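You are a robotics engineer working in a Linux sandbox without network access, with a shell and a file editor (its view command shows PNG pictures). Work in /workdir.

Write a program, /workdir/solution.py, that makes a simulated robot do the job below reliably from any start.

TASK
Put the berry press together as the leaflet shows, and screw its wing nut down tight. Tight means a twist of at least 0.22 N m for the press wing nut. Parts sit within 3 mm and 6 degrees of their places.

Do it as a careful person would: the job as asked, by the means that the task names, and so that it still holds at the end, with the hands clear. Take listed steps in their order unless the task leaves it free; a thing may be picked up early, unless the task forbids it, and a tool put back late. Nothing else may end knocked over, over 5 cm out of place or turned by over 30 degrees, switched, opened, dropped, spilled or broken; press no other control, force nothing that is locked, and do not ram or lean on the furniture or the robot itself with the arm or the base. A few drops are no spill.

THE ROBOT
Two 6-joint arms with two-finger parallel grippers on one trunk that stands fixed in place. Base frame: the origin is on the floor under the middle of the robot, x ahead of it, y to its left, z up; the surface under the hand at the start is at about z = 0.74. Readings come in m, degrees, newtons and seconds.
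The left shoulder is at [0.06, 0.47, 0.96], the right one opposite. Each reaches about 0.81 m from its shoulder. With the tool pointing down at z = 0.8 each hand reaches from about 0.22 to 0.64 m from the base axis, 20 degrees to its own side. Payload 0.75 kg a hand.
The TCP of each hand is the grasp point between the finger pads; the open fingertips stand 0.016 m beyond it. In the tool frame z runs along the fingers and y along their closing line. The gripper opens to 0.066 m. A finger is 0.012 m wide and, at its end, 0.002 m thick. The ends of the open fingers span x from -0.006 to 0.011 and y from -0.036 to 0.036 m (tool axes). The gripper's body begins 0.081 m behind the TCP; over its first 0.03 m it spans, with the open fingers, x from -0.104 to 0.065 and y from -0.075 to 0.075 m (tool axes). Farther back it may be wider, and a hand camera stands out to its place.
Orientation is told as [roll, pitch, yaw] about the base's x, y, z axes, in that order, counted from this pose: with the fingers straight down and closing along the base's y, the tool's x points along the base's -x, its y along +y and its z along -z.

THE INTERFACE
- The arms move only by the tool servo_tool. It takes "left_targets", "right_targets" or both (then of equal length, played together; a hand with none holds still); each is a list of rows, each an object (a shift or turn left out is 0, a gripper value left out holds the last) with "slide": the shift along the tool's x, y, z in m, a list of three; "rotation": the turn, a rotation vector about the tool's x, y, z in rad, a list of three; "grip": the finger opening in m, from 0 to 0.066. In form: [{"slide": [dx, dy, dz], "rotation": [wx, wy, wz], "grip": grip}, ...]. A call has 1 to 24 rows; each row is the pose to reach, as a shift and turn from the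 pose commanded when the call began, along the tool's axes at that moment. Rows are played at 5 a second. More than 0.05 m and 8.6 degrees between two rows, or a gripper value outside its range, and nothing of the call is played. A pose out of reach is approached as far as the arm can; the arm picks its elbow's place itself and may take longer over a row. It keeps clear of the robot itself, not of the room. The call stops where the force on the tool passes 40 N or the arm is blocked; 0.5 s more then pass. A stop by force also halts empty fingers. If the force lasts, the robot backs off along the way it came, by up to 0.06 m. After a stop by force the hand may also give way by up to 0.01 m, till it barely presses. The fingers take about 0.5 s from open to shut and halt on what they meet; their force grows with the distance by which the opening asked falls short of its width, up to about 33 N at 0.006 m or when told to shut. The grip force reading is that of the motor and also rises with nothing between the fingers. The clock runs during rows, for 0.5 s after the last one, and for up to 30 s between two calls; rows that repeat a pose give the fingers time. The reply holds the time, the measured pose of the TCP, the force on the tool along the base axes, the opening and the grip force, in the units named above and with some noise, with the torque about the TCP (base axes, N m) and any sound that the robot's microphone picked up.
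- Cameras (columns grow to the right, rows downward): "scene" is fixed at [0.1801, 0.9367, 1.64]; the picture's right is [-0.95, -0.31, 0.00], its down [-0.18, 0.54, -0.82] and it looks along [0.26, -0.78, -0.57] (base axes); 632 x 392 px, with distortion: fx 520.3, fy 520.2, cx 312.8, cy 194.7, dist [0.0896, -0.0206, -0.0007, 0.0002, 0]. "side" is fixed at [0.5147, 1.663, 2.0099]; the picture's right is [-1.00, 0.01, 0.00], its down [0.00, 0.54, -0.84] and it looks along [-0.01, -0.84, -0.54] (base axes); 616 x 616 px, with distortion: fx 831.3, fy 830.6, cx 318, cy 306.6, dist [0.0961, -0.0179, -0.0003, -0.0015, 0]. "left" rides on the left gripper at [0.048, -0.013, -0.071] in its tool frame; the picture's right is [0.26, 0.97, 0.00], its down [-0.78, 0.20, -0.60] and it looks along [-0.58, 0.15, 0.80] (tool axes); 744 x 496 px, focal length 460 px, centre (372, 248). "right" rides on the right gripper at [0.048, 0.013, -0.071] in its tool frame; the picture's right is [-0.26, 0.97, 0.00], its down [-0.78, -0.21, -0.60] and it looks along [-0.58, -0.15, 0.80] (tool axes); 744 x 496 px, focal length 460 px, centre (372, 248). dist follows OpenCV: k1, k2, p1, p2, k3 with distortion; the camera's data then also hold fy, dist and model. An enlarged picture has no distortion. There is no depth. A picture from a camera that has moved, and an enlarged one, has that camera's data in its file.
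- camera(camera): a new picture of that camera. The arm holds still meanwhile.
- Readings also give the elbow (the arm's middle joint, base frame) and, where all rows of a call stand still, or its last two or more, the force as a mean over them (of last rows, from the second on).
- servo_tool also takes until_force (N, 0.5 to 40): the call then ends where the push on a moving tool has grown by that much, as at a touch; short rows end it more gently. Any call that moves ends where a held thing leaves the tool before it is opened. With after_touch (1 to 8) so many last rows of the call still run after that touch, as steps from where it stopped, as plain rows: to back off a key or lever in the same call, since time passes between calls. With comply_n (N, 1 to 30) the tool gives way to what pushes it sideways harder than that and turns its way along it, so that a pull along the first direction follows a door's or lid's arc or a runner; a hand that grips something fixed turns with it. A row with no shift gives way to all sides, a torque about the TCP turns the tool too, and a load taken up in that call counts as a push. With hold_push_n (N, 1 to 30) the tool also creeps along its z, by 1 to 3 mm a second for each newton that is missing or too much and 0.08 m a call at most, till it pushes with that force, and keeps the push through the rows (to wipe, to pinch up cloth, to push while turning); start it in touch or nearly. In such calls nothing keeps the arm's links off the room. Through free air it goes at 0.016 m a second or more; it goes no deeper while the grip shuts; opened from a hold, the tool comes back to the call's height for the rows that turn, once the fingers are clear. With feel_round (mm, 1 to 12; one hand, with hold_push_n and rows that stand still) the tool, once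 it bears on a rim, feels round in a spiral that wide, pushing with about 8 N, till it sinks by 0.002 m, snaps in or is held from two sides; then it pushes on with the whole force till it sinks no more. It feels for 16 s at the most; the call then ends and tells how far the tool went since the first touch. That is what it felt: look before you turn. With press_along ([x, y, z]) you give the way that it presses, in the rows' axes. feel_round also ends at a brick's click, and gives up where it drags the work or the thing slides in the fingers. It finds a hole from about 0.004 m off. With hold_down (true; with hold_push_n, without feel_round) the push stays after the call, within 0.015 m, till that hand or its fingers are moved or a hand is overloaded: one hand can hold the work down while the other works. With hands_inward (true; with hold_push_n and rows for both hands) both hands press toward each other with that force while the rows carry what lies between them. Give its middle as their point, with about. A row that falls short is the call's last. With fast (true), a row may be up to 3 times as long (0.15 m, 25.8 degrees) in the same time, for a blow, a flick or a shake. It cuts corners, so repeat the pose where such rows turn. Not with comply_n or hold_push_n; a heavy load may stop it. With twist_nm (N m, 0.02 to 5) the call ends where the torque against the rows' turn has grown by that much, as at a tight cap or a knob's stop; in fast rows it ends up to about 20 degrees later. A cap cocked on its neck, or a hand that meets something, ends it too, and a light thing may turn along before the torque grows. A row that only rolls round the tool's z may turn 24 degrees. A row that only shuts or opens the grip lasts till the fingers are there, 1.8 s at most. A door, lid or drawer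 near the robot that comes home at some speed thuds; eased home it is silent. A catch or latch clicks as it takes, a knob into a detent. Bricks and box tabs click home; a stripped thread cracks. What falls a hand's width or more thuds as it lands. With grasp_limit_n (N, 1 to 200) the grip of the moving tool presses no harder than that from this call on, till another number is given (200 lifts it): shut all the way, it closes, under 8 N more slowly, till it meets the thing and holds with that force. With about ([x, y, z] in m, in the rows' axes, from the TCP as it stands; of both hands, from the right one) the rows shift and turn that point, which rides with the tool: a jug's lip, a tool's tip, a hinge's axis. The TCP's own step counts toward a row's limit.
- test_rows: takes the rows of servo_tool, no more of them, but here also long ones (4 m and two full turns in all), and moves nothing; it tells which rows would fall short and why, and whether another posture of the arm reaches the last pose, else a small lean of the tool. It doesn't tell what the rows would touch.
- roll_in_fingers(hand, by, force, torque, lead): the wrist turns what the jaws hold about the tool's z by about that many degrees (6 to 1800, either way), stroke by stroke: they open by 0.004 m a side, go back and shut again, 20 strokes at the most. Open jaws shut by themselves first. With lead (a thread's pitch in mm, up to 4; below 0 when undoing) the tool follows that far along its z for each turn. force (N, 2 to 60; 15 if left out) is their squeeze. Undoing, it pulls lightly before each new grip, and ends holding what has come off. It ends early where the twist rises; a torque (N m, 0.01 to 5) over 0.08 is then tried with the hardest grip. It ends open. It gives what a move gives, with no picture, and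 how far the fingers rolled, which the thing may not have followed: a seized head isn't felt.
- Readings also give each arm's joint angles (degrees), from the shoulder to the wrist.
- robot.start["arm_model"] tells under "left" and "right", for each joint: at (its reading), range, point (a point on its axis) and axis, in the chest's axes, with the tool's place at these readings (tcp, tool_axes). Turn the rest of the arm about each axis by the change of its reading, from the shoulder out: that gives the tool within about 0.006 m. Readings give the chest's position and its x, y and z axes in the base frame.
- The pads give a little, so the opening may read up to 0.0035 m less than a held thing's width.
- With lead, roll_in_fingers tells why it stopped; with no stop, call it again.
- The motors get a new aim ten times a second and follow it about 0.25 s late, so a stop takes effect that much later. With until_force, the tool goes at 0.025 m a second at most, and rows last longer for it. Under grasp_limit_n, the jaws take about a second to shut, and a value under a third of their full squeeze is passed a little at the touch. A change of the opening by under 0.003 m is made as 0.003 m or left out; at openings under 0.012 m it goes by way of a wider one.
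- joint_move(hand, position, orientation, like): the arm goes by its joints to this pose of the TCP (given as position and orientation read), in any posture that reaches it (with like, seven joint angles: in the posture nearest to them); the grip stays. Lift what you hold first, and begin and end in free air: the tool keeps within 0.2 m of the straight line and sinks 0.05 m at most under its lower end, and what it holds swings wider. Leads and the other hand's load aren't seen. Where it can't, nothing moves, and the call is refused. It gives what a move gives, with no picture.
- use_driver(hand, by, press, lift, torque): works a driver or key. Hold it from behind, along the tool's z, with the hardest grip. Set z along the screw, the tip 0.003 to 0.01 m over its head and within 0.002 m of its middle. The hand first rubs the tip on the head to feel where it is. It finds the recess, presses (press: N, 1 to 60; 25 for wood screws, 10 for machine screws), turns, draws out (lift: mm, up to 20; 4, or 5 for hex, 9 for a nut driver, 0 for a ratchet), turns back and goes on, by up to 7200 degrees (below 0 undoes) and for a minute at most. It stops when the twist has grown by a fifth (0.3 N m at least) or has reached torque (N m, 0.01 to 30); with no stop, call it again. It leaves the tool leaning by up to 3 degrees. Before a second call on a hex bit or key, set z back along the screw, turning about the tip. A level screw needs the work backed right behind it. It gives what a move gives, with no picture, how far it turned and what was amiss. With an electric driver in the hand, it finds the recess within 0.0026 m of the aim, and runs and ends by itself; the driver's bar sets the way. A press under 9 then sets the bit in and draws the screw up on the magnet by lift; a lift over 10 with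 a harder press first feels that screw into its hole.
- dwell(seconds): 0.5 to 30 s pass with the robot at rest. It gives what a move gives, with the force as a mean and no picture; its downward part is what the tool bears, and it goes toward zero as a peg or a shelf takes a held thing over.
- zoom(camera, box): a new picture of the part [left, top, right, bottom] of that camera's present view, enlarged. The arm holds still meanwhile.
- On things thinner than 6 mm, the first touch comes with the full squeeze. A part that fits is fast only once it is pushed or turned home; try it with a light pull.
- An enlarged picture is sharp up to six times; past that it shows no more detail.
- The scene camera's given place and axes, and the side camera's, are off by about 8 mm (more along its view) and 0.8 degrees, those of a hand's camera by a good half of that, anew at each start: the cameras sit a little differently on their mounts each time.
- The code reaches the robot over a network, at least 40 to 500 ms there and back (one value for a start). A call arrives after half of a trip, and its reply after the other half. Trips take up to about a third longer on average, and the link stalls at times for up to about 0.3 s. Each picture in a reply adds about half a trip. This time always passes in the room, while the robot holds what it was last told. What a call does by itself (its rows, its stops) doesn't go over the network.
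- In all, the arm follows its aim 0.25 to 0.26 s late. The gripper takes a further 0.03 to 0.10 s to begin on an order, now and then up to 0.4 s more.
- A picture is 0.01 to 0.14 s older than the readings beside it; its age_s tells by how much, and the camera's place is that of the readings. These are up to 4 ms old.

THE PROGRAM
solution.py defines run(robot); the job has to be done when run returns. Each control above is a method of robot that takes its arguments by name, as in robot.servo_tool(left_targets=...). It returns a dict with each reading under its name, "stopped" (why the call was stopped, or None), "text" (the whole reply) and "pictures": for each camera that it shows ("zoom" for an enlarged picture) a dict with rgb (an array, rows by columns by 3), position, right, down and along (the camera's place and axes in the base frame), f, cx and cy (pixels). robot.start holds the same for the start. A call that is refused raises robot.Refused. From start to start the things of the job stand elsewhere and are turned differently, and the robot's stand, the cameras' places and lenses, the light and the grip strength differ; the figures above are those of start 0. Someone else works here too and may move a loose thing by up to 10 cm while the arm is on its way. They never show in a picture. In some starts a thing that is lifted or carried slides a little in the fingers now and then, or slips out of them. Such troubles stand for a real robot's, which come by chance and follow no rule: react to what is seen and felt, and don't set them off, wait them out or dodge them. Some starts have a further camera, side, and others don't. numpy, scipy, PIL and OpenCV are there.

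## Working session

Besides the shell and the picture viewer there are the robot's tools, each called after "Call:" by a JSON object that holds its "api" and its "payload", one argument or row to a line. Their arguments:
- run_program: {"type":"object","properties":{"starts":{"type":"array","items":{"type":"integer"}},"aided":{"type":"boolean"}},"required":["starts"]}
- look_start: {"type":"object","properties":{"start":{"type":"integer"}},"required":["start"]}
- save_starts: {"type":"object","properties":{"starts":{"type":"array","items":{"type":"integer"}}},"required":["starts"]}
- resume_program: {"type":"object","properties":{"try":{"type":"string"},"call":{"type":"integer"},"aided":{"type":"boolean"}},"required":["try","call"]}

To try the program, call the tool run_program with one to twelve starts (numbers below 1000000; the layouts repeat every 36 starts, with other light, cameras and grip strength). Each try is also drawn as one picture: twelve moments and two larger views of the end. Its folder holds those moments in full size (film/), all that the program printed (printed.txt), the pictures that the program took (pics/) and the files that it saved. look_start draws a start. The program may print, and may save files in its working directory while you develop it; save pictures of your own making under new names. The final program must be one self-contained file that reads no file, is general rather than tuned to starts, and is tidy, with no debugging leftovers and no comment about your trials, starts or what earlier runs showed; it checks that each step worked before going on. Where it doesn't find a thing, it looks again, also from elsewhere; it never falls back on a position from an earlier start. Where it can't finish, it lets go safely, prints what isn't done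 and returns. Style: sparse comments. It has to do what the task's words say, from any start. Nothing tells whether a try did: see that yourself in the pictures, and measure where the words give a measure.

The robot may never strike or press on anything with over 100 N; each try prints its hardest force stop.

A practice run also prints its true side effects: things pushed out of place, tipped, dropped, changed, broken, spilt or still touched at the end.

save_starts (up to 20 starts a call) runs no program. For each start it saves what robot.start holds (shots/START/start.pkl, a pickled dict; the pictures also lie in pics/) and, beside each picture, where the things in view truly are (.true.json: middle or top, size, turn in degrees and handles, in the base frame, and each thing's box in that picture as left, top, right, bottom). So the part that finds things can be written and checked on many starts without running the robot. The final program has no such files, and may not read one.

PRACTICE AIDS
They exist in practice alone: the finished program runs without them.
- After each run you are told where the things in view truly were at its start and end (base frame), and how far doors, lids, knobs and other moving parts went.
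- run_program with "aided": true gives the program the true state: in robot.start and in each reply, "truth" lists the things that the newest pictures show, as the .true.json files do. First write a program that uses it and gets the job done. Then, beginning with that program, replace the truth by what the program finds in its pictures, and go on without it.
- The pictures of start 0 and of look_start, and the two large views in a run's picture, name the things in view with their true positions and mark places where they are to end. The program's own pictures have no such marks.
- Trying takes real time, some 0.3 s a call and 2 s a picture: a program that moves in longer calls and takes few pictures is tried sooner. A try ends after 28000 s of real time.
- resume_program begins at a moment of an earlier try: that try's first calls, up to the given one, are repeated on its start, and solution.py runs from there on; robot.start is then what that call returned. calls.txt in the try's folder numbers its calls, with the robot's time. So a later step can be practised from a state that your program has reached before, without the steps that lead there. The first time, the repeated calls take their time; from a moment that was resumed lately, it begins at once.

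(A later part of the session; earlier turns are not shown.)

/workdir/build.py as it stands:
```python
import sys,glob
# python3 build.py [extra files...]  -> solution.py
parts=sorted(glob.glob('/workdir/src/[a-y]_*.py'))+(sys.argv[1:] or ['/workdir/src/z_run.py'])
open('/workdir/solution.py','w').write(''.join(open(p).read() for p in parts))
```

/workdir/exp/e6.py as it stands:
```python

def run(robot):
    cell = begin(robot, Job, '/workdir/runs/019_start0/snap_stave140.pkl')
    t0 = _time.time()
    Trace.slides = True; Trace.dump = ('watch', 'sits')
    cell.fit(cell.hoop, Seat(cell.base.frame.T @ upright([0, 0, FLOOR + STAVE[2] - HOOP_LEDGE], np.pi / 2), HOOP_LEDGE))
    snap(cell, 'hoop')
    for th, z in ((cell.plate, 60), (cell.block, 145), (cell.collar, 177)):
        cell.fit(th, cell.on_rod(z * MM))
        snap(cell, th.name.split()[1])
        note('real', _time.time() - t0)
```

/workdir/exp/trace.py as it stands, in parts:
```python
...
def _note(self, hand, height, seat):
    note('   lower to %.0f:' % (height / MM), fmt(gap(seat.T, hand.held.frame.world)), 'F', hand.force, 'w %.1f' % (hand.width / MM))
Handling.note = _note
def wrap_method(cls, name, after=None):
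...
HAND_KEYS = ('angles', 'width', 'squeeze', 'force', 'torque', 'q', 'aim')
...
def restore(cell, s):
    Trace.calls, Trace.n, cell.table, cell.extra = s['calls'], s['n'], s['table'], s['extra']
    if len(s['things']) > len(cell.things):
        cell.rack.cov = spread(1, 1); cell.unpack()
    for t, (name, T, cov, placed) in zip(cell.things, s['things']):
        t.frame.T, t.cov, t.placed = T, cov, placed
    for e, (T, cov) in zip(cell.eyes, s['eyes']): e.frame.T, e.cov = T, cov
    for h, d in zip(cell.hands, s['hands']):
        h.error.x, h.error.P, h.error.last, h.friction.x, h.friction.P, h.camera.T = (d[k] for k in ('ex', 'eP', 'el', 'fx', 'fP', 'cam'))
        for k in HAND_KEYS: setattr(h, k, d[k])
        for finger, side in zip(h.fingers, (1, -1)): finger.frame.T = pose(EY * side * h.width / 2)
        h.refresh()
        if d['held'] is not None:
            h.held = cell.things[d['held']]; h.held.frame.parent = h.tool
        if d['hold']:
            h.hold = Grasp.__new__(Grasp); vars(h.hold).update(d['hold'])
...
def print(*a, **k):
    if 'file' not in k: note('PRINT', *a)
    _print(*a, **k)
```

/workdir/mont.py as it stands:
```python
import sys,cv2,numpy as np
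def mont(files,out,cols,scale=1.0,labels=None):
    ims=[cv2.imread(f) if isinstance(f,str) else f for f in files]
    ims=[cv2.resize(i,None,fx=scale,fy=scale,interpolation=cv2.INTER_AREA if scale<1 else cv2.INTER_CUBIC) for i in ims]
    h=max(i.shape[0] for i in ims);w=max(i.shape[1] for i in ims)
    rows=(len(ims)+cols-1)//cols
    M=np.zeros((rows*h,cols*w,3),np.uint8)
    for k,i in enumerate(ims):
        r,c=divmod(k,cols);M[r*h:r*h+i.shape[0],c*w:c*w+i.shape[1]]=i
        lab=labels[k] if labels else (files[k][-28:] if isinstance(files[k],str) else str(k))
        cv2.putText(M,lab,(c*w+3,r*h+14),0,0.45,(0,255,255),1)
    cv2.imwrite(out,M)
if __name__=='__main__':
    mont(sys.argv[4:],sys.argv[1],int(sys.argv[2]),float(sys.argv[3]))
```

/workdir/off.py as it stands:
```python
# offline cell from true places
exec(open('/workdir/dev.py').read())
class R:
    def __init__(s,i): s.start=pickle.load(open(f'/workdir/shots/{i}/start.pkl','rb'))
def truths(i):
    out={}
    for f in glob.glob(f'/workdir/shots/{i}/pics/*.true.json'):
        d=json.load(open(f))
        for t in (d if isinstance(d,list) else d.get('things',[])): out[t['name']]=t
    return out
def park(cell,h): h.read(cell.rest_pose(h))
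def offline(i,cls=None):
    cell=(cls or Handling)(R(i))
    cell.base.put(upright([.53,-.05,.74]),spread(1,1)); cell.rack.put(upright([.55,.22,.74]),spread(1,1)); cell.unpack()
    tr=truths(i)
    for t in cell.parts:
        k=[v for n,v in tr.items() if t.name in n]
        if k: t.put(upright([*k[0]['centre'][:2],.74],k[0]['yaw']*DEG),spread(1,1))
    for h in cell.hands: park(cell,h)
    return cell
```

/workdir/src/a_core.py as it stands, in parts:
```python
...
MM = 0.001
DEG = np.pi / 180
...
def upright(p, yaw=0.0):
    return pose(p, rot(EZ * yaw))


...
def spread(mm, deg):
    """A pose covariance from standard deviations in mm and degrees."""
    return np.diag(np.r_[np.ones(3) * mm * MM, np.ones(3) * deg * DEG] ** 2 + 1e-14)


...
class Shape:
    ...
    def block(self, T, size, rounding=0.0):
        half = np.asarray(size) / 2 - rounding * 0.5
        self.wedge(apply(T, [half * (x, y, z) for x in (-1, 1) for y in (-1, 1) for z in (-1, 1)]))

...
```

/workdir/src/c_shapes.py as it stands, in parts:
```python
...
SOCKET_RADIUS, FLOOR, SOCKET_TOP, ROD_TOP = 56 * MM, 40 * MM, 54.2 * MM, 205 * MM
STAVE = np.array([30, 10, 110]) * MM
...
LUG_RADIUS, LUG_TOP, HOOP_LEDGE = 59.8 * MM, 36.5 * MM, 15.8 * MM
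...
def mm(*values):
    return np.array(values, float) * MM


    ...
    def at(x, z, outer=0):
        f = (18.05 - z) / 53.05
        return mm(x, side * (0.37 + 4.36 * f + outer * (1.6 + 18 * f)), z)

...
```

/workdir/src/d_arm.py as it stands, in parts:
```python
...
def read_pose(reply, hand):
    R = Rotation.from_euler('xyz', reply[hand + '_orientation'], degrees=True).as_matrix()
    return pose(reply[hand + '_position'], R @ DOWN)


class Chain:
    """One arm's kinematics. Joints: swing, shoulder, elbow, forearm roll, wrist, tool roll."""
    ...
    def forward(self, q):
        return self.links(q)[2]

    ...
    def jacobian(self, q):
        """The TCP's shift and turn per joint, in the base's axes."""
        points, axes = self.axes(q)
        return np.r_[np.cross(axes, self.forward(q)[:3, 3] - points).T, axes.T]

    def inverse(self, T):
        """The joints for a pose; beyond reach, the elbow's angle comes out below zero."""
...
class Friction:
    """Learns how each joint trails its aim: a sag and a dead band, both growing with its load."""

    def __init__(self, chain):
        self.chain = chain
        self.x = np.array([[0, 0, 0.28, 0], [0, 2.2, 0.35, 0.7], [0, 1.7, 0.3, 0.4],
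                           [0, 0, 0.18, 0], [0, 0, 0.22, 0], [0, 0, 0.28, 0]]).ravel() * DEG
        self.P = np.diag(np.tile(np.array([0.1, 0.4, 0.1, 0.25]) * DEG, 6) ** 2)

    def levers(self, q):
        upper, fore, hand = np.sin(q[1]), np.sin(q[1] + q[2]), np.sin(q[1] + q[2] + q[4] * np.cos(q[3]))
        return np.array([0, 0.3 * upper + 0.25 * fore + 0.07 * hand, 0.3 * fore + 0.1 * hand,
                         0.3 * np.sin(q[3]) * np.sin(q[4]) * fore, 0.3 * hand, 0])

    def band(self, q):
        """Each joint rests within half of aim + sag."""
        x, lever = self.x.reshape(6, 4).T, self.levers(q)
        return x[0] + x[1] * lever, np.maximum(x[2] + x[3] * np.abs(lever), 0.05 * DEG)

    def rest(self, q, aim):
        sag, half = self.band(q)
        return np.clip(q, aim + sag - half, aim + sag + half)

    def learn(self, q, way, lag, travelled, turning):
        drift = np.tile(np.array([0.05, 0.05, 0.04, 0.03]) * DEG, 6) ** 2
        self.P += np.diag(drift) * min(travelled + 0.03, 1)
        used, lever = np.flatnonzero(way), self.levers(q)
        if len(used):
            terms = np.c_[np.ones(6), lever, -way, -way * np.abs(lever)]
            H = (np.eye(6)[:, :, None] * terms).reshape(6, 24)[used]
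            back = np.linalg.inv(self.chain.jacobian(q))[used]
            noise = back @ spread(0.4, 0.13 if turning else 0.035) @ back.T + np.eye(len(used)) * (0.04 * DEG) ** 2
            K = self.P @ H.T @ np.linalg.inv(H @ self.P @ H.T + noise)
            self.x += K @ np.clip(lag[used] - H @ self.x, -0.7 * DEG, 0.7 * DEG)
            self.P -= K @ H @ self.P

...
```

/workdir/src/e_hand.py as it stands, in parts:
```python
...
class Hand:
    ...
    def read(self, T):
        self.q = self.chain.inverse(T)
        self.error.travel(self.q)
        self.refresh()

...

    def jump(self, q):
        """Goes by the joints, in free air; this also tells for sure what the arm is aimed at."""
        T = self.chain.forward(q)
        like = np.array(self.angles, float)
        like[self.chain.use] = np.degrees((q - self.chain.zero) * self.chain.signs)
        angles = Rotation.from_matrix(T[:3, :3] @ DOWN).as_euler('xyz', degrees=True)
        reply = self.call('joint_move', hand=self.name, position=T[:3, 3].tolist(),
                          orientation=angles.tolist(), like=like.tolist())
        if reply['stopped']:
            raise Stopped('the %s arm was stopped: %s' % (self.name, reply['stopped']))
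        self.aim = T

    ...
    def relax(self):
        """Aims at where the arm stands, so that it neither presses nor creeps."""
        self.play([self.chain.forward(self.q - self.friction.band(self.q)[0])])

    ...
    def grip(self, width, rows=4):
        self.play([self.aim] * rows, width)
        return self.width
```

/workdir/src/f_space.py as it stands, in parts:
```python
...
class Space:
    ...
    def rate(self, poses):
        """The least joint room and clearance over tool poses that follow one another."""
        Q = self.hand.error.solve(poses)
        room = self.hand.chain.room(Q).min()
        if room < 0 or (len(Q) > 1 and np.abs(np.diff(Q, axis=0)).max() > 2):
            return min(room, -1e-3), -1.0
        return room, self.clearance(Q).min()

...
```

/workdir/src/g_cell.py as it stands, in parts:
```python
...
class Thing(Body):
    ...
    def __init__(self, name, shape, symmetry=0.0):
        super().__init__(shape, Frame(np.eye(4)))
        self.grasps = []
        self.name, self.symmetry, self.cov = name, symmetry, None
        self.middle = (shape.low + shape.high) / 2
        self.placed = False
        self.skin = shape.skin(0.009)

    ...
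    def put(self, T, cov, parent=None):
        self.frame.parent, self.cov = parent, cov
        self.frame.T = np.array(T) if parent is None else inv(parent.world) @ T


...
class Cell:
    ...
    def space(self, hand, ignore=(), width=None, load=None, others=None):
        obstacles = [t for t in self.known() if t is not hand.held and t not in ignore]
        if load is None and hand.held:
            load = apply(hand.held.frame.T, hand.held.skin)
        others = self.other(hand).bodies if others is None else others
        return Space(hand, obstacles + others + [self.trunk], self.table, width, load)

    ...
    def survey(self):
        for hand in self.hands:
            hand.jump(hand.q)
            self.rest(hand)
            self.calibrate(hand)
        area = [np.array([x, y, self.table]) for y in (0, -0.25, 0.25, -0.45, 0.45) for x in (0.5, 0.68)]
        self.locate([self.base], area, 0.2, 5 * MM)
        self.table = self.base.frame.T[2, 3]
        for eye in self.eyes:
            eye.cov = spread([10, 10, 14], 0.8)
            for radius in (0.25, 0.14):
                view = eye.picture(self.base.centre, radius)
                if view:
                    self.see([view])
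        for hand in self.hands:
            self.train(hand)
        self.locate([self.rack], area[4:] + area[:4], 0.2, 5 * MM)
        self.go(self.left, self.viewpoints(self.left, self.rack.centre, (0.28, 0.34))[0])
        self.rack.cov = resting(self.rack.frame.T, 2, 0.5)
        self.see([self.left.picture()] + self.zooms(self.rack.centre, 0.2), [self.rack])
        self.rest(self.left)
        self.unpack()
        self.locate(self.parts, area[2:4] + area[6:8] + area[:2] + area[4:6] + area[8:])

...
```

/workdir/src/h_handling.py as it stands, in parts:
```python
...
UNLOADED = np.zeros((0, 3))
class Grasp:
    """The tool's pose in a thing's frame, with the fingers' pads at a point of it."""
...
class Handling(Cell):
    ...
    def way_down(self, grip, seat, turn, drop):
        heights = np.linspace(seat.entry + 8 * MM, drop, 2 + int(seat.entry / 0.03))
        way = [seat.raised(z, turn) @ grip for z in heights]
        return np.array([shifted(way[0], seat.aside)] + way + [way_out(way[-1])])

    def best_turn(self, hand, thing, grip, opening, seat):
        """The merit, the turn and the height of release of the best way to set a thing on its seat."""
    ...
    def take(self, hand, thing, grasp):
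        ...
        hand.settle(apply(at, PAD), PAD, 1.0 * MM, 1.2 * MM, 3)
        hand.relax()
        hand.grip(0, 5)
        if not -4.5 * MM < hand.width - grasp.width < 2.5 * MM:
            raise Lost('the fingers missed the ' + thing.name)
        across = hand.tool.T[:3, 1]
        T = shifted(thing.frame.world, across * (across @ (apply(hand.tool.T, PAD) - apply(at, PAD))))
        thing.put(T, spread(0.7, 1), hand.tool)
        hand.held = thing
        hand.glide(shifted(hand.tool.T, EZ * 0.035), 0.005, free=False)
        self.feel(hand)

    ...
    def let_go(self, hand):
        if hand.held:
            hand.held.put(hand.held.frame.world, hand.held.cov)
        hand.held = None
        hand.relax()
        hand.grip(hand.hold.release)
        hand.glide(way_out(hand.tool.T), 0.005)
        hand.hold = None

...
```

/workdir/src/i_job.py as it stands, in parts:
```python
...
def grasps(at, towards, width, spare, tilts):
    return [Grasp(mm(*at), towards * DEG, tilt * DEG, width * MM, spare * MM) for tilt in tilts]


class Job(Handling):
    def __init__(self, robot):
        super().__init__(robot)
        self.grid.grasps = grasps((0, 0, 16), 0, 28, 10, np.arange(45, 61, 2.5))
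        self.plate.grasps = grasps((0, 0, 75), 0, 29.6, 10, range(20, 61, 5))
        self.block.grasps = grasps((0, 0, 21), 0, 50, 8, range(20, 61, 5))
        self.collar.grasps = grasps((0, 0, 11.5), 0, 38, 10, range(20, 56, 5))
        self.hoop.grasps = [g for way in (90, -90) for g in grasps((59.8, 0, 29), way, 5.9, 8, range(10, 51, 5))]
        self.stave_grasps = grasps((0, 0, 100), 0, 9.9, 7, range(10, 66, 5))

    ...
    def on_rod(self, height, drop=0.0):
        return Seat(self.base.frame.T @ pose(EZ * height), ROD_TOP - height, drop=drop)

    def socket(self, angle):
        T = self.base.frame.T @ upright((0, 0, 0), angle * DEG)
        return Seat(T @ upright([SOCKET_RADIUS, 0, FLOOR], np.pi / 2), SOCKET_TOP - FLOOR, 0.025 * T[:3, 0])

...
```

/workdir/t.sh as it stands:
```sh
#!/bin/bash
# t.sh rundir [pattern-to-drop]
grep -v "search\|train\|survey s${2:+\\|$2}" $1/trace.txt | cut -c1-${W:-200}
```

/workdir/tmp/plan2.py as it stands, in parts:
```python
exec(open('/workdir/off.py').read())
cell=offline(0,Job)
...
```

```bash
cd /workdir; W=250 ./t.sh runs/020_start0 | head -48; ls runs/020_start0
```

```text
[677 1189s] plan basket hoop right tilt 15 direct 0.2s
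[681 1200s] see#115 check_place ri/base:0.81(231) ri/ hoop:0.80(533) > right(0.8 -0.9 -0.8 | 0.0 -0.1 0.1) basket hoop(-0.6 0.5 0.5 | -0.1 -0.1 -0.1) 0.2s
[684 1209s] see#116 check_place ri/base:0.88(78) ri/ hoop:0.79(153) > right(0.2 0.8 -0.0 | -0.1 -0.0 0.1) basket hoop(0.4 -0.6 -0.0 | -0.1 0.0 -0.5) 0.1s
[686 1212s] see#117 check_place ri/base:0.79(73) ri/ hoop:0.74(139) > right(-0.1 0.0 0.2 | -0.1 -0.0 0.0) basket hoop(0.2 -0.4 0.1 | -0.0 -0.1 -0.3) 0.0s
[689 1217s] grip right 0 -> 5.5 32.6 q [  31.   57.   63.   10.   72. -151.]
[697 1235s] see#118 watch le/base:0.83(559) le/rack:1.00(3) le/ hoop:0.86(314) ri/base:0.91(66) ri/ hoop:0.70(75) si/base:0.81(732) si/ hoop:0.81(605) > left(0.1 -0.1 -0.1 | -0.0 -0.1 -0.0) right(0.1 0.2 -0.2 | 0.0 -0.1 0.1) side(-0.1 0.0 0.2 | 0.0 0
[701 1238s] see#119 watch le/base:0.85(559) le/rack:1.00(3) le/ hoop:0.83(315) ri/base:0.92(86) ri/ hoop:0.72(75) si/base:0.82(738) si/ hoop:0.79(601) > left(-0.0 -0.0 -0.1 | 0.0 -0.0 -0.0) right(0.3 -0.0 0.0 | -0.0 -0.0 -0.0) side(-0.0 0.1 0.2 | 0.0
[703 1242s]       slide miss [ 0.1 -0.5  1. ] z 153.2 F [ 0.9  1.6 -0.3] w 5.6
[704 1244s]       slide miss [-0.2 -0.7 -0.9] z 148.3 F [5.9 5.4 1.1] w 5.6
[705 1245s]       slide miss [0.5 0.2 2.1] z 146.4 F [4.2 3.2 0.6] w 5.6
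[706 1246s]       slide miss [ 1.1 -0.6  1. ] z 141.3 F [1.  1.5 1.4] w 5.6
[707 1248s]       slide miss [ 1.  -1.  -0.2] z 136.1 F [3.4 3.1 1.4] w 5.6
[708 1249s]       slide miss [1.5 0.2 2.1] z 135.8 F [1.7 0.9 1.2] w 5.6
[709 1250s]       slide miss [2.2 0.5 3.4] z 135.0 F [9.  6.4 5.4] w 5.6
[709 1250s]    lower to 0: (0.9 -1.7 0.8 | -1.0 1.1 179.8) F [9.  6.4 5.4] w 5.6
[711 1252s] grip right 18 -> 17.5 0.1 q [40. 54. 43. -7. 70. 44.]
[715 1255s] see#120 sits le/base:0.85(566) le/rack:1.00(3) le/ hoop:0.79(318) ri/base:0.86(93) ri/ hoop:0.79(172) si/base:0.79(775) si/ hoop:0.79(599) > left(-0.1 -0.0 -0.0 | -0.0 0.0 -0.0) right(-0.2 0.2 0.0 | 0.0 -0.0 -0.0) side(-0.0 0.0 0.0 | 0.0 
[715 1255s] SITS True basket hoop xyz [  1.    0.2 134.5] yaw -90.1 tilt 0.0 TRUE [  1.   0. 153.] yaw 90.0 tilt 0; believed [  1.    0.2 152.3]
[715 1255s] SNAP hoop call 715
[715 1255s] plan pressing plate right tilt 35 direct 1.1s
[719 1269s] see#121 check_place ri/base:0.80(356) ri/plate:0.90(251) > right(0.8 -0.4 -0.9 | 0.0 -0.2 -0.0) pressing plate(-0.3 0.2 0.1 | 0.2 -0.0 -0.1) 0.2s
[721 1272s] see#122 check_place ri/base:0.74(354) ri/plate:0.98(166) > right(0.2 -0.2 -0.5 | -0.0 -0.0 -0.0) pressing plate(-0.2 -0.0 -0.0 | 0.1 -0.0 -0.0) 0.2s
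[723 1274s] see#123 check_place ri/base:0.72(367) ri/plate:0.98(187) > right(0.4 -0.1 -0.2 | -0.0 -0.0 -0.0) pressing plate(0.1 -0.4 0.0 | 0.1 -0.0 -0.0) 0.2s
[726 1279s] grip right 0 -> 29.4 32.7 q [  -9.   41.   92.   47.   55. -117.]
[727 1282s] PRINT no way to set the pressing plate down
[729 1285s]       slide miss [-3.3 -0.8 -5.9] z 34.4 F [  9.6  -1.9 -11.9] w 29.4
[730 1286s] PRINT no way to set the pressing plate down
[732 1288s]       slide miss [-3.5 -1.1 -6.4] z 31.1 F [  9.   -1.5 -11. ] w 29.4
[733 1289s] PRINT no way to set the pressing plate down
[735 1291s]       slide miss [-2.  -0.6 -5.9] z 28.4 F [ 11.2  -2.  -11.1] w 29.4
[736 1292s] PRINT no way to set the pressing plate down
[738 1295s]       slide miss [-2.1 -0.7 -5.5] z 26.8 F [ 11.   -2.4 -10.4] w 29.4
[739 1296s] PRINT no way to set the pressing plate down
[741 1298s]       slide miss [-1.8 -0.8 -5.8] z 25.1 F [ 11.3  -2.4 -10.9] w 29.4
[742 1299s] PRINT no way to set the pressing plate down
[744 1301s]       slide miss [-2.3 -0.9 -5.5] z 23.4 F [ 11.   -1.7 -10.5] w 29.4
[745 1302s] PRINT no way to set the pressing plate down
[747 1305s]       slide miss [-3.5 -0.5 -5.6] z 21.9 F [  5.1  -1.1 -11.6] w 29.4
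[748 1306s] PRINT no way to set the pressing plate down
calls.txt
film
film.png
pics
printed.txt
see118.pkl
see119.pkl
see120.pkl
snap_hoop.pkl
solution.py
trace.txt
v115_right.jpg
v116_right.jpg
v117_right.jpg
v118_left.jpg
v118_right.jpg
v118_side.jpg
v119_left.jpg
v119_right.jpg
v119_side.jpg
v120_left.jpg
v120_right.jpg
v120_side.jpg
v121_right.jpg
v122_right.jpg
v123_right.jpg
```

View /workdir/runs/020_start0/film.png

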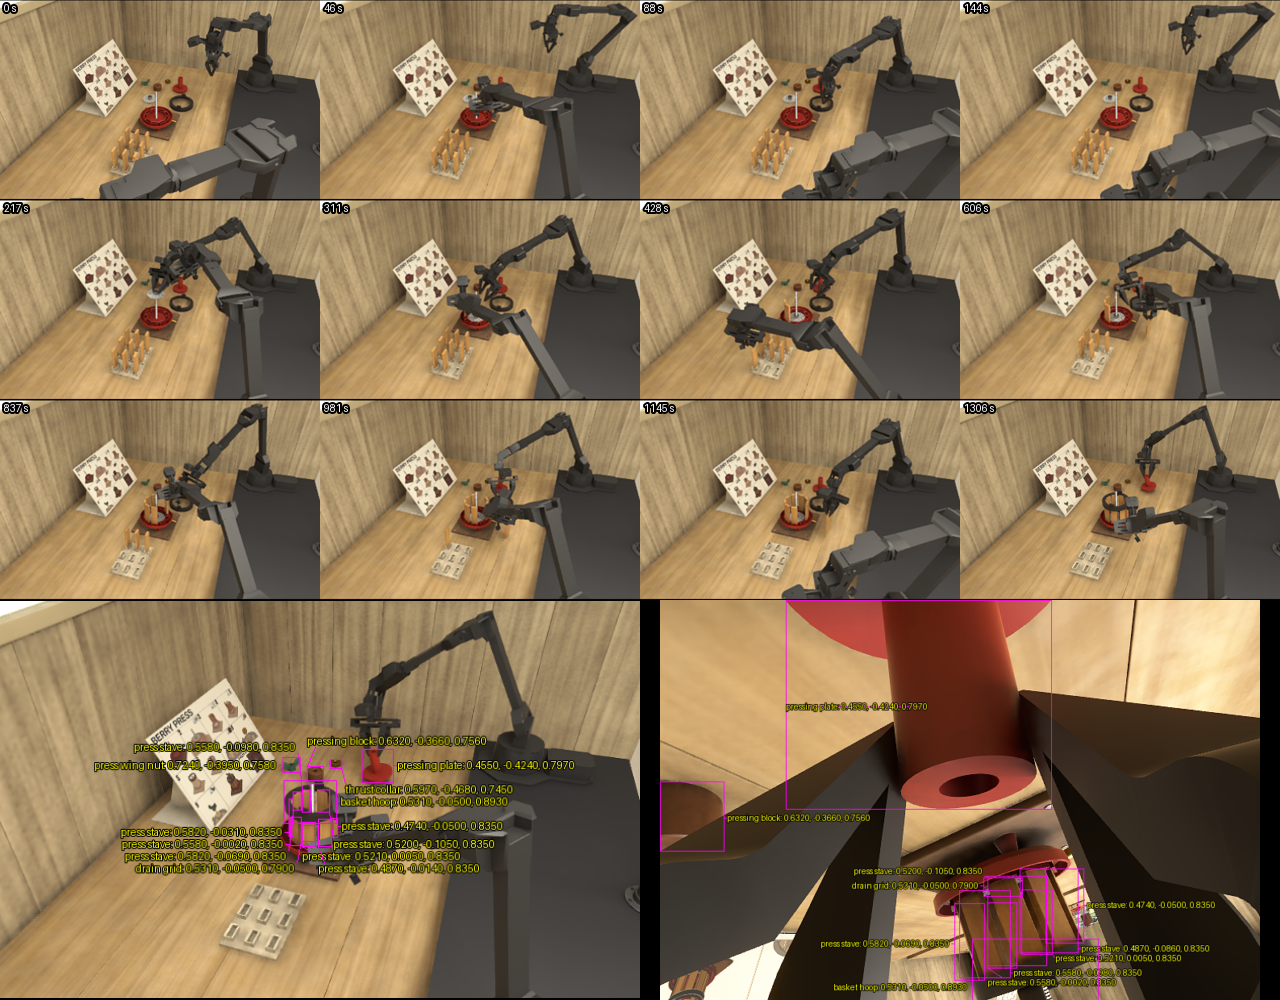

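```bash
cd /workdir; cat > tmp/kp.py <<'EOF'
exec(open('/workdir/dev.py').read())
for run in ('008_start5','008_start17'):
    log,start=pickle.load(open(f'runs/{run}/log.pkl','rb'))
    for hand in ('left','right'):
        ch=Chain(start['arm_model'][hand],np.array(start['chest position'])); fr=Friction(ch)
        L=[];Tq=[];lev=[]
        for h,tag,cmd,r,pic in log:
            if h!=hand or cmd is None: continue
            q=ch.inverse(read_pose(r,hand)); a=ch.inverse(np.array(cmd))
            L.append(q-a); Tq.append(ch.jacobian(q).T@np.r_[r[hand+'_force'],r[hand+'_ft_torque']]); lev.append(fr.levers(q))
        L,Tq,lev=map(np.array,(L,Tq,lev))
        out=[]
        for j in range(6):
            A=np.c_[Tq[:,j],np.ones(len(L)),lev[:,j]]
            ok=np.abs(L[:,j])<4*DEG
            c=np.linalg.lstsq(A[ok],L[ok,j],rcond=None)[0]
            out.append('%.0f(off %.2f lev %.2f res %.2f sdT %.2f)'%(1/c[0],c[1]/DEG,c[2]/DEG,np.std(L[ok,j]-A[ok]@c)/DEG,Tq[ok,j].std()))
        print(run,hand,len(L),*out)
EOF
python3 tmp/kp.py
cat > tmp/plan3.py <<'EOF'
exec(open('/workdir/off.py').read())
cell=offline(0,Job)
cell.grid.put(cell.on_rod(FLOOR).T,spread(1,1))
for s,a in zip(cell.staves,range(20,360,40)): s.put(cell.socket(a).T,spread(1,1))
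cell.hoop.put(cell.base.frame.T@upright([0,0,FLOOR+STAVE[2]-HOOP_LEDGE],np.pi/2),spread(1,1))
h=cell.right
for th,z,hh,w in ((cell.plate,60,75,29.6),(cell.plate,60,78,29.6),(cell.block,145,21,50),(cell.collar,177,11.5,38)):
    seat=cell.on_rod(z*MM,12*MM)
    for t in np.arange(25,56,2.5):
        g=Grasp(mm(0,0,hh),0,t*DEG,w*MM,10*MM)
        m,turn,drop=cell.best_turn(h,th,g.T,g.release,seat)
        if turn is None: continue
        sp=cell.space(h,[th],g.release,UNLOADED,[])
        room,clear=sp.rate(cell.way_down(g.T,seat,turn,drop))
        print(th.name,hh,t,'%.2f turn %.0f drop %.0f room %.1f clear %.1f'%(m,turn/DEG,drop/MM,room/DEG,clear/MM))
    th.put(seat.T,spread(1,1))
EOF
python3 tmp/plan3.py
```

```text
008_start5 left 89 235(off -0.04 lev 0.00 res 0.17 sdT 0.46) 464(off 6.02 lev -11.01 res 0.53 sdT 1.13) 391(off 4.20 lev -11.55 res 0.18 sdT 2.52) -115(off -0.02 lev -2.97 res 0.15 sdT 0.13) -1679(off -0.06 lev 1.40 res 0.16 sdT 1.66) 14(off -0.14 lev 0.00 res 0.16 sdT 0.07)
008_start5 right 89 183(off -0.04 lev 0.00 res 0.18 sdT 0.49) 346(off 2.83 lev -5.13 res 0.46 sdT 1.06) 346(off 1.18 lev -2.12 res 0.16 sdT 2.37) -148(off -0.02 lev -2.71 res 0.13 sdT 0.16) -1165(off -0.05 lev 1.44 res 0.15 sdT 1.37) 15(off -0.04 lev 0.00 res 0.16 sdT 0.07)
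008_start17 left 89 321(off -0.06 lev 0.00 res 0.16 sdT 0.46) 690(off 6.38 lev -11.76 res 0.54 sdT 1.15) 390(off 2.28 lev -5.50 res 0.21 sdT 2.85) -114(off -0.00 lev -4.08 res 0.13 sdT 0.13) -2588(off -0.27 lev 3.28 res 0.17 sdT 1.86) 16(off 0.06 lev 0.00 res 0.19 sdT 0.05)
008_start17 right 89 163(off -0.09 lev 0.00 res 0.15 sdT 0.47) 263(off 2.12 lev -3.26 res 0.50 sdT 0.97) 367(off 1.20 lev -2.57 res 0.15 sdT 2.26) -190(off 0.08 lev -3.55 res 0.11 sdT 0.15) -1261(off -0.03 lev 2.30 res 0.15 sdT 1.37) 20(off -0.05 lev 0.00 res 0.18 sdT 0.07)
pressing plate 75 27.5 -0.78 turn 40 drop 12 room 8.6 clear 5.4
pressing plate 75 30.0 -0.52 turn 60 drop 12 room 12.0 clear 8.4
pressing plate 75 32.5 -0.48 turn 60 drop 12 room 18.4 clear 6.7
pressing plate 75 35.0 -0.40 turn 10 drop 12 room 15.4 clear 9.8
pressing plate 75 37.5 -0.37 turn 10 drop 12 room 20.5 clear 8.8
pressing plate 75 40.0 -0.37 turn 10 drop 12 room 24.9 clear 8.1
pressing plate 75 42.5 -0.39 turn 10 drop 12 room 28.9 clear 7.4
pressing plate 75 45.0 -0.46 turn 10 drop 12 room 29.5 clear 6.2
pressing plate 75 47.5 -0.54 turn 10 drop 12 room 27.9 clear 4.9
pressing plate 75 50.0 -0.64 turn 80 drop 12 room 28.9 clear 3.8
pressing plate 75 52.5 -0.76 turn 80 drop 12 room 29.0 clear 2.6
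pressing plate 78 27.5 -0.79 turn 40 drop 12 room 7.4 clear 6.2
pressing plate 78 30.0 -0.50 turn 60 drop 12 room 10.9 clear 9.8
pressing plate 78 32.5 -0.39 turn 60 drop 12 room 17.5 clear 9.3
pressing plate 78 35.0 -0.39 turn 10 drop 12 room 14.5 clear 10.9
pressing plate 78 37.5 -0.33 turn 10 drop 12 room 19.7 clear 10.7
pressing plate 78 40.0 -0.31 turn 10 drop 12 room 24.3 clear 10.4
pressing plate 78 42.5 -0.31 turn 10 drop 12 room 28.2 clear 9.7
pressing plate 78 45.0 -0.34 turn 10 drop 12 room 29.7 clear 8.6
pressing plate 78 47.5 -0.39 turn 10 drop 12 room 28.2 clear 7.5
pressing plate 78 50.0 -0.45 turn 0 drop 12 room 27.7 clear 6.3
pressing plate 78 52.5 -0.54 turn 0 drop 12 room 27.7 clear 5.0
pressing plate 78 55.0 -0.64 turn 0 drop 12 room 27.7 clear 3.8
pressing block 21 25.0 -0.16 turn 60 drop 0 room 14.9 clear 15.4
pressing block 21 27.5 -0.10 turn 60 drop 0 room 20.8 clear 15.4
pressing block 21 30.0 -0.07 turn 60 drop 0 room 25.9 clear 15.0
pressing block 21 32.5 -0.07 turn 60 drop 0 room 30.3 clear 14.4
pressing block 21 35.0 -0.07 turn 60 drop 0 room 32.0 clear 13.7
pressing block 21 37.5 -0.07 turn 70 drop 0 room 31.0 clear 13.9
pressing block 21 40.0 -0.07 turn 70 drop 0 room 31.9 clear 14.0
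pressing block 21 42.5 -0.08 turn 70 drop 0 room 30.2 clear 13.9
pressing block 21 45.0 -0.08 turn 80 drop 0 room 29.8 clear 13.5
pressing block 21 47.5 -0.08 turn 80 drop 0 room 30.2 clear 13.5
pressing block 21 50.0 -0.08 turn 80 drop 0 room 30.5 clear 13.2
pressing block 21 52.5 -0.09 turn 80 drop 0 room 30.7 clear 12.8
pressing block 21 55.0 -0.09 turn 80 drop 0 room 30.7 clear 12.5
thrust collar 11.5 25.0 -0.26 turn 40 drop 12 room 20.4 clear 14.1
thrust collar 11.5 27.5 -0.23 turn 40 drop 12 room 25.8 clear 14.1
thrust collar 11.5 30.0 -0.22 turn 40 drop 12 room 30.5 clear 14.1
thrust collar 11.5 32.5 -0.22 turn 40 drop 12 room 33.9 clear 14.1
thrust collar 11.5 35.0 -0.22 turn 30 drop 12 room 34.8 clear 14.2
thrust collar 11.5 37.5 -0.22 turn 20 drop 12 room 34.4 clear 14.2
thrust collar 11.5 40.0 -0.22 turn 70 drop 12 room 33.9 clear 14.3
thrust collar 11.5 42.5 -0.21 turn 70 drop 12 room 34.4 clear 14.4
thrust collar 11.5 45.0 -0.21 turn 10 drop 12 room 34.4 clear 14.5
thrust collar 11.5 47.5 -0.21 turn 10 drop 12 room 33.0 clear 14.6
thrust collar 11.5 50.0 -0.21 turn 80 drop 12 room 33.0 clear 14.8
thrust collar 11.5 52.5 -0.21 turn 80 drop 12 room 33.3 clear 15.0
thrust collar 11.5 55.0 -0.21 turn 80 drop 12 room 33.5 clear 15.1
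```

```bash
cd /workdir; python3 - <<'EOF'
p='/workdir/src/d_arm.py'; s=open(p).read()
s=s.replace('''    """Learns how each joint trails its aim: a sag and a dead band, both growing with its load."""

    def __init__(self, chain):
        self.chain = chain
        self.x = np.array([[0, 0, 0.28, 0], [0, 2.2, 0.35, 0.7], [0, 1.7, 0.3, 0.4],
                           [0, 0, 0.18, 0], [0, 0, 0.22, 0], [0, 0, 0.28, 0]]).ravel() * DEG
        self.P = np.diag(np.tile(np.array([0.1, 0.4, 0.1, 0.25]) * DEG, 6) ** 2)
''','''    """Learns how each joint trails its aim: a sag and a dead band, both growing with its load.

    State: four terms for each joint, then the weight in the hand.
    """

    STIFFNESS = np.array([300, 380, 370, 60, 60, 17])

    def __init__(self, chain):
        self.chain = chain
        self.x = np.array([0, 0, 0.28, 0, 0, 2.2, 0.35, 0.7, 0, 1.7, 0.3, 0.4,
                           0, 0, 0.18, 0, 0, 0, 0.22, 0, 0, 0, 0.28, 0, 0]) * DEG
        self.P = np.diag(np.r_[np.tile(np.array([0.1, 0.4, 0.1, 0.25]) * DEG, 6), 0] ** 2)

    def load(self, weight):
        self.P[24] = self.P[:, 24] = 0
        self.x[24], self.P[24, 24] = weight, (0.5 * weight) ** 2

    def yielding(self, q):
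        """How far each joint gives under a newton of weight."""
        return -self.chain.jacobian(q)[2] / self.STIFFNESS
''')
s=s.replace('''        x, lever = self.x.reshape(6, 4).T, self.levers(q)
        return x[0] + x[1] * lever, np.maximum''','''        x, lever = self.x[:24].reshape(6, 4).T, self.levers(q)
        sag = x[0] + x[1] * lever + (self.x[24] * self.yielding(q) if self.x[24] else 0)
        return sag, np.maximum''')
s=s.replace("drift = np.tile(np.array([0.05, 0.05, 0.04, 0.03]) * DEG, 6) ** 2","drift = np.r_[np.tile(np.array([0.05, 0.05, 0.04, 0.03]) * DEG, 6), 0] ** 2")
s=s.replace("H = (np.eye(6)[:, :, None] * terms).reshape(6, 24)[used]","H = np.c_[(np.eye(6)[:, :, None] * terms).reshape(6, 24), self.yielding(q)][used]")
open(p,'w').write(s)

p='/workdir/src/e_hand.py'; s=open(p).read()
s=s.replace('''    def jump(self, q):
        """Goes by the joints, in free air; this also tells for sure what the arm is aimed at."""
        T = self.chain.forward(q)
''','''    def anchor(self):
        """A joint move on the spot, after which it is sure what the arm is aimed at."""
        q = self.q - self.friction.band(self.q)[0]
        T = self.chain.forward(q)
''')
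open(p,'w').write(s)
for f in ('g_cell','i_job'):
    p='/workdir/src/%s.py'%f; s=open(p).read()
    s=s.replace('hand.jump(hand.q)','hand.anchor()')
    open(p,'w').write(s)
p='/workdir/src/h_handling.py'; s=open(p).read()
s=s.replace('''        hand.held = thing
''','''        hand.held = thing
        hand.friction.load(thing.weight)
''')
s=s.replace('''        hand.held = None
        hand.relax()
        hand.grip(hand.hold.release)
''','''        hand.held = None
        hand.friction.load(0)
        hand.relax()
        hand.grip(hand.hold.release)
''')
open(p,'w').write(s)
p='/workdir/src/g_cell.py'; s=open(p).read()
s=s.replace("        self.grasps = []\n","        self.grasps, self.weight = [], 0.3\n")
open(p,'w').write(s)
p='/workdir/src/i_job.py'; s=open(p).read()
s=s.replace("grasps((0, 0, 75), 0, 29.6, 10, range(20, 61, 5))","grasps((0, 0, 76), 0, 29.6, 10, [*range(-50, -29, 5), *range(30, 51, 4)])")
s=s.replace("        self.stave_grasps =","        self.grid.weight, self.hoop.weight, self.plate.weight, self.block.weight, self.collar.weight = 0.8, 1, 3, 0.5, 0.8\n        self.stave_grasps =")
open(p,'w').write(s)
p='/workdir/exp/trace.py'; s=open(p).read()
s=s.replace("        for k in HAND_KEYS: setattr","        if len(h.friction.x) == 24: h.friction.x, h.friction.P = np.r_[h.friction.x, 0], np.pad(h.friction.P, (0, 1))\n        for k in HAND_KEYS: setattr")
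s=s.replace("'F', hand.force, 'w %.1f' % (hand.width / MM))\nHandling","'F', hand.force, 'w %.1f' % (hand.width / MM), 'load %.1f' % hand.friction.x[24])\nHandling")
open(p,'w').write(s)
EOF
sed -i 's/np.arange(25,56,2.5)/np.arange(-55,56,5)/; s/,(cell.plate,60,78,29.6),(cell.block,145,21,50),(cell.collar,177,11.5,38))/,)/; s/,12\*MM)/,16*MM)/' tmp/plan3.py; python3 tmp/plan3.py
```

```text
pressing plate 75 -50 -0.74 turn 260 drop 16 room 29.4 clear 3.2
pressing plate 75 -45 -0.52 turn 190 drop 16 room 29.2 clear 6.0
pressing plate 75 -40 -0.39 turn 190 drop 16 room 27.8 clear 8.8
pressing plate 75 -35 -0.39 turn 190 drop 16 room 19.2 clear 10.5
pressing plate 75 -30 -0.48 turn 200 drop 12 room 14.9 clear 7.8
pressing plate 75 -25 -1.00 turn 230 drop 16 room 4.4 clear 6.7
pressing plate 75 30 -0.52 turn 60 drop 12 room 12.0 clear 8.4
pressing plate 75 35 -0.40 turn 10 drop 12 room 15.4 clear 9.8
pressing plate 75 40 -0.35 turn 10 drop 16 room 24.9 clear 10.4
pressing plate 75 45 -0.36 turn 10 drop 16 room 29.8 clear 9.5
pressing plate 75 50 -0.46 turn 0 drop 16 room 27.7 clear 7.2
pressing plate 75 55 -0.62 turn 0 drop 16 room 27.8 clear 4.6
```

```bash
cd /workdir; sed -i 's/\[\*range(-50, -29, 5), \*range(30, 51, 4)\]/range(30, 51, 4)/' src/i_job.py; sed -i 's/cell.fit(th, cell.on_rod(z \* MM))/cell.fit(th, cell.on_rod(z * MM, 12 * MM * (th is cell.plate)))/' exp/e6.py; python3 build.py exp/trace.py exp/e6.py
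```

```text
(no output)
```

Call:
{"api": "resume_program", "payload": {
  "try": "019_start0",
  "call": 677,
  "aided": true
}}

```text
start 0: the program ran to its end; ended at 1478 s after 192 calls; force stops 0; side effects: none; picture: runs/021_start0/film.png
truly, at the start (base frame, m): press stave middle [0.502, 0.284, 0.803], turned -90.0 degrees; press stave middle [0.502, 0.22, 0.803], turned -90.0 degrees; press stave middle [0.502, 0.156, 0.803], turned -90.0 degrees; press stave middle [0.55, 0.284, 0.803], turned -90.0 degrees; press stave middle [0.55, 0.22, 0.803], turned -90.0 degrees; press stave middle [0.55, 0.156, 0.803], turned -90.0 degrees; press stave middle [0.598, 0.284, 0.803], turned -90.0 degrees; press stave middle [0.598, 0.22, 0.803], turned -90.0 degrees; press stave middle [0.598, 0.156, 0.803], turned -90.0 degrees; drain grid middle [0.641, -0.251, 0.75], turned -78.0 degrees; basket hoop middle [0.449, -0.254, 0.758], turned -88.0 degrees; pressing plate middle [0.497, -0.409, 0.783], turned -74.0 degrees; pressing block middle [0.632, -0.366, 0.756], turned -81.0 degrees; thrust collar middle [0.597, -0.468, 0.745], turned -83.0 degrees; press wing nut middle [0.724, -0.395, 0.758], turned -124.0 degrees
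truly, at the end (base frame, m): press stave middle [0.582, -0.031, 0.835], turned -70.0 degrees; press stave middle [0.558, -0.098, 0.835], turned -150.0 degrees; press stave middle [0.474, -0.05, 0.835], turned -90.0 degrees; press stave middle [0.558, -0.002, 0.835], turned -28.0 degrees; press stave middle [0.521, 0.006, 0.835], turned 10.0 degrees; press stave middle [0.52, -0.105, 0.835], turned 170.0 degrees; press stave middle [0.582, -0.069, 0.835], turned -110.0 degrees; press stave middle [0.487, -0.086, 0.835], turned -49.0 degrees; press stave middle [0.487, -0.014, 0.835], turned -130.0 degrees; drain grid middle [0.531, -0.05, 0.79], turned 23.0 degrees; basket hoop middle [0.531, -0.05, 0.893], turned 90.0 degrees; pressing plate middle [0.529, -0.05, 0.842], turned -3.0 degrees; pressing block middle [0.531, -0.049, 0.901], turned 12.0 degrees; thrust collar middle [0.531, -0.05, 0.922], turned -33.0 degrees; press wing nut middle [0.724, -0.395, 0.758], turned -124.0 degrees; leaflet middle [0.899, -0.227, 0.873], turned -91.0 degrees
```

```bash
cd /workdir; W=210 ./t.sh runs/021_start0 'check_place\|slide miss' | sed 's/>.*//' ; W=210 ./t.sh runs/021_start0 | grep -B32 -m1 'grip right 42' | grep slide | cut -c1-80 | sed -n '1~3p'; python3 mont.py tmp/m.png 2 1 $(ls runs/021_start0/v*.jpg | tail -3)
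```

```text
[677 1189s] plan basket hoop right tilt 15 direct 0.2s
[689 1217s] grip right 0 -
[697 1235s] see#118 watch le/base:0.84(558) le/rack:1.00(3) le/ hoop:0.81(184) ri/base:0.91(53) ri/ hoop:0.72(75) si/base:0.83(712) si/ hoop:0.80(605) 
[701 1239s] see#119 watch le/base:0.83(558) le/rack:1.00(3) le/ hoop:0.83(314) ri/base:0.82(88) ri/ hoop:0.62(77) si/base:0.81(739) si/ hoop:0.80(601) 
[705 1241s] see#120 watch le/base:0.83(559) le/rack:1.00(3) le/ hoop:0.82(186) ri/base:0.90(85) ri/ hoop:0.68(77) si/base:0.83(734) si/ hoop:0.82(602) 
[717 1257s]    lower to 0: (0.1 -0.9 0.4 | 0.5 -0.6 -179.9) F [11.5  9.1  1.5] w 5.6 load 1.7
[719 1259s] grip right 18 -
[723 1262s] see#121 sits le/base:0.84(566) le/rack:1.00(3) le/ hoop:0.75(315) ri/base:0.88(97) ri/ hoop:0.78(139) si/base:0.81(777) si/ hoop:0.79(592) 
[723 1262s] SITS True basket hoop xyz [  0.7   0.1 134.4] yaw -89.8 tilt 0.1 TRUE [  1.   0. 153.] yaw 90.0 tilt 0; believed [  0.7   0.1 152.2]
[723 1262s] SNAP hoop call 723
[723 1262s] plan pressing plate right tilt 38 direct 2.0s
[734 1284s] grip right 0 -
[741 1296s] see#125 watch le/base:0.82(566) le/rack:1.00(3) le/plate:0.81(127) ri/plate:0.94(176) si/base:0.78(174) si/plate:0.65(295) 
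[745 1299s] see#126 watch le/base:0.82(566) le/rack:1.00(3) le/plate:0.91(135) ri/plate:0.91(176) si/base:0.79(216) si/plate:0.65(295) 
[773 1339s]    lower to 12: (0.8 1.3 14.1 | 0.3 -2.0 71.1) F [ 5.2  6.6 -1.7] w 29.6 load 5.1
[775 1342s] grip right 42 -
[779 1345s] see#127 sits le/base:0.83(531) le/rack:1.00(3) le/plate:0.72(6) ri/base:0.57(65) ri/plate:0.97(94) si/base:0.88(644) si/plate:0.89(83) 
[779 1345s] SITS True pressing plate xyz [-0.6  0.5 60.5] yaw -0.0 tilt 0.4 TRUE [ -1.   0. 102.] yaw -3.0 tilt 0; believed [ -0.8   0.3 103. ]
[779 1345s] SNAP plate call 779
[779 1345s] real 131.29847311973572
[779 1345s] plan pressing block right tilt 30 direct 1.1s
[791 1367s] grip right 0 -
[797 1377s] see#131 watch FAILED 
[797 1377s] see#132 watch le/base:0.84(542) le/rack:1.00(3) le/block:0.91(61) ri/rack:0.77(156) ri/block:0.67(194) si/base:0.87(300) si/block:0.59(133) 
[801 1382s] see#133 watch FAILED 
[801 1382s] see#134 watch le/base:0.85(542) le/rack:1.00(3) le/block:0.87(60) ri/rack:0.77(149) ri/block:0.65(194) si/base:0.82(338) si/block:0.60(132) 
[820 1408s]    lower to 0: (0.4 1.7 1.0 | 0.3 -2.2 90.8) F [2.7 2.7 7.3] w 47.9 load 0.4
[822 1411s] grip right 62 -
[826 1414s] see#135 sits le/base:0.86(521) le/rack:1.00(3) le/block:0.87(40) ri/base:0.82(40) ri/rack:0.88(64) ri/block:0.74(160) sc/base:0.95(274) sc/block:0.75(93) 
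[826 1414s] SITS True pressing block xyz [  0.7   0.8 145.5] yaw -0.0 tilt 0.2 TRUE [  1.   1. 161.] yaw 12.0 tilt 0; believed [  0.6   0.8 161. ]
[826 1414s] SNAP block call 826
[826 1414s] real 194.44980478286743
[826 1414s] plan thrust collar right tilt 55 direct 0.9s
[838 1439s] grip right 0 -
[844 1450s] see#139 watch le/base:0.85(521) le/rack:1.00(3) le/ollar:0.81(34) ri/base:0.82(17) ri/ollar:0.93(119) si/base:0.83(361) si/ollar:0.94(91) 
[848 1453s] see#140 watch le/base:0.86(521) le/rack:1.00(3) le/ollar:0.84(34) ri/base:0.76(21) ri/ollar:0.90(119) si/base:0.83(377) si/ollar:0.96(91) 
[863 1472s]    lower to 0: (0.0 0.6 0.8 | 0.1 0.6 50.3) F [-11.6  -5.4   1.9] w 36.9 load 0.7
[865 1474s] grip right 50 -
[869 1477s] see#141 sits le/base:0.85(511) le/rack:1.00(3) le/ollar:0.86(22) ri/base:0.66(27) ri/ollar:0.92(100) sc/base:0.93(227) sc/ollar:0.73(63) 
[869 1477s] SITS True thrust collar xyz [  0.8   0.2 177.3] yaw 0.0 tilt 0.2 TRUE [  1.   0. 182.] yaw -33.0 tilt 0; believed [  0.8   0.2 182.8]
[869 1477s] SNAP collar call 869
[869 1477s] real 245.0668182373047
[732 1281s]       slide miss [0.8 0.3 0.4] z 76.3 F [-7.3 -4.2  1.5] w 49.7
[749 1305s]       slide miss [-0.1  1.2  1.2] z 211.2 F [11.4 11.6 -2.9] w 29.6
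[752 1308s]       slide miss [0.1 0.5 0. ] z 210.0 F [13.8 17.5 -0.5] w 29.6
[755 1312s]       slide miss [-0.3  0.2 -3.2] z 191.3 F [16.1 18.1 -1.5] w 29.6
[758 1316s]       slide miss [0.3 0.2 1.3] z 171.5 F [10.9 10.9 -2.6] w 29.6
[761 1321s]       slide miss [-0.1  0.1 -0.7] z 147.7 F [11.1 12.2 -3.3] w 29.6
[764 1325s]       slide miss [1.4 1.2 3.8] z 128.1 F [-5.9 -4.8 -2.2] w 29.6
[767 1330s]       slide miss [1.4 2.6 3.7] z 106.6 F [ 4.9  7.1 -0.5] w 29.6
[770 1334s]       slide miss [2.7 3.8 5. ] z 89.4 F [4.2 5.  0.4] w 29.6
[773 1339s]       slide miss [2.8 3.6 7.5] z 74.1 F [ 5.2  6.6 -1.7] w 29.6
```

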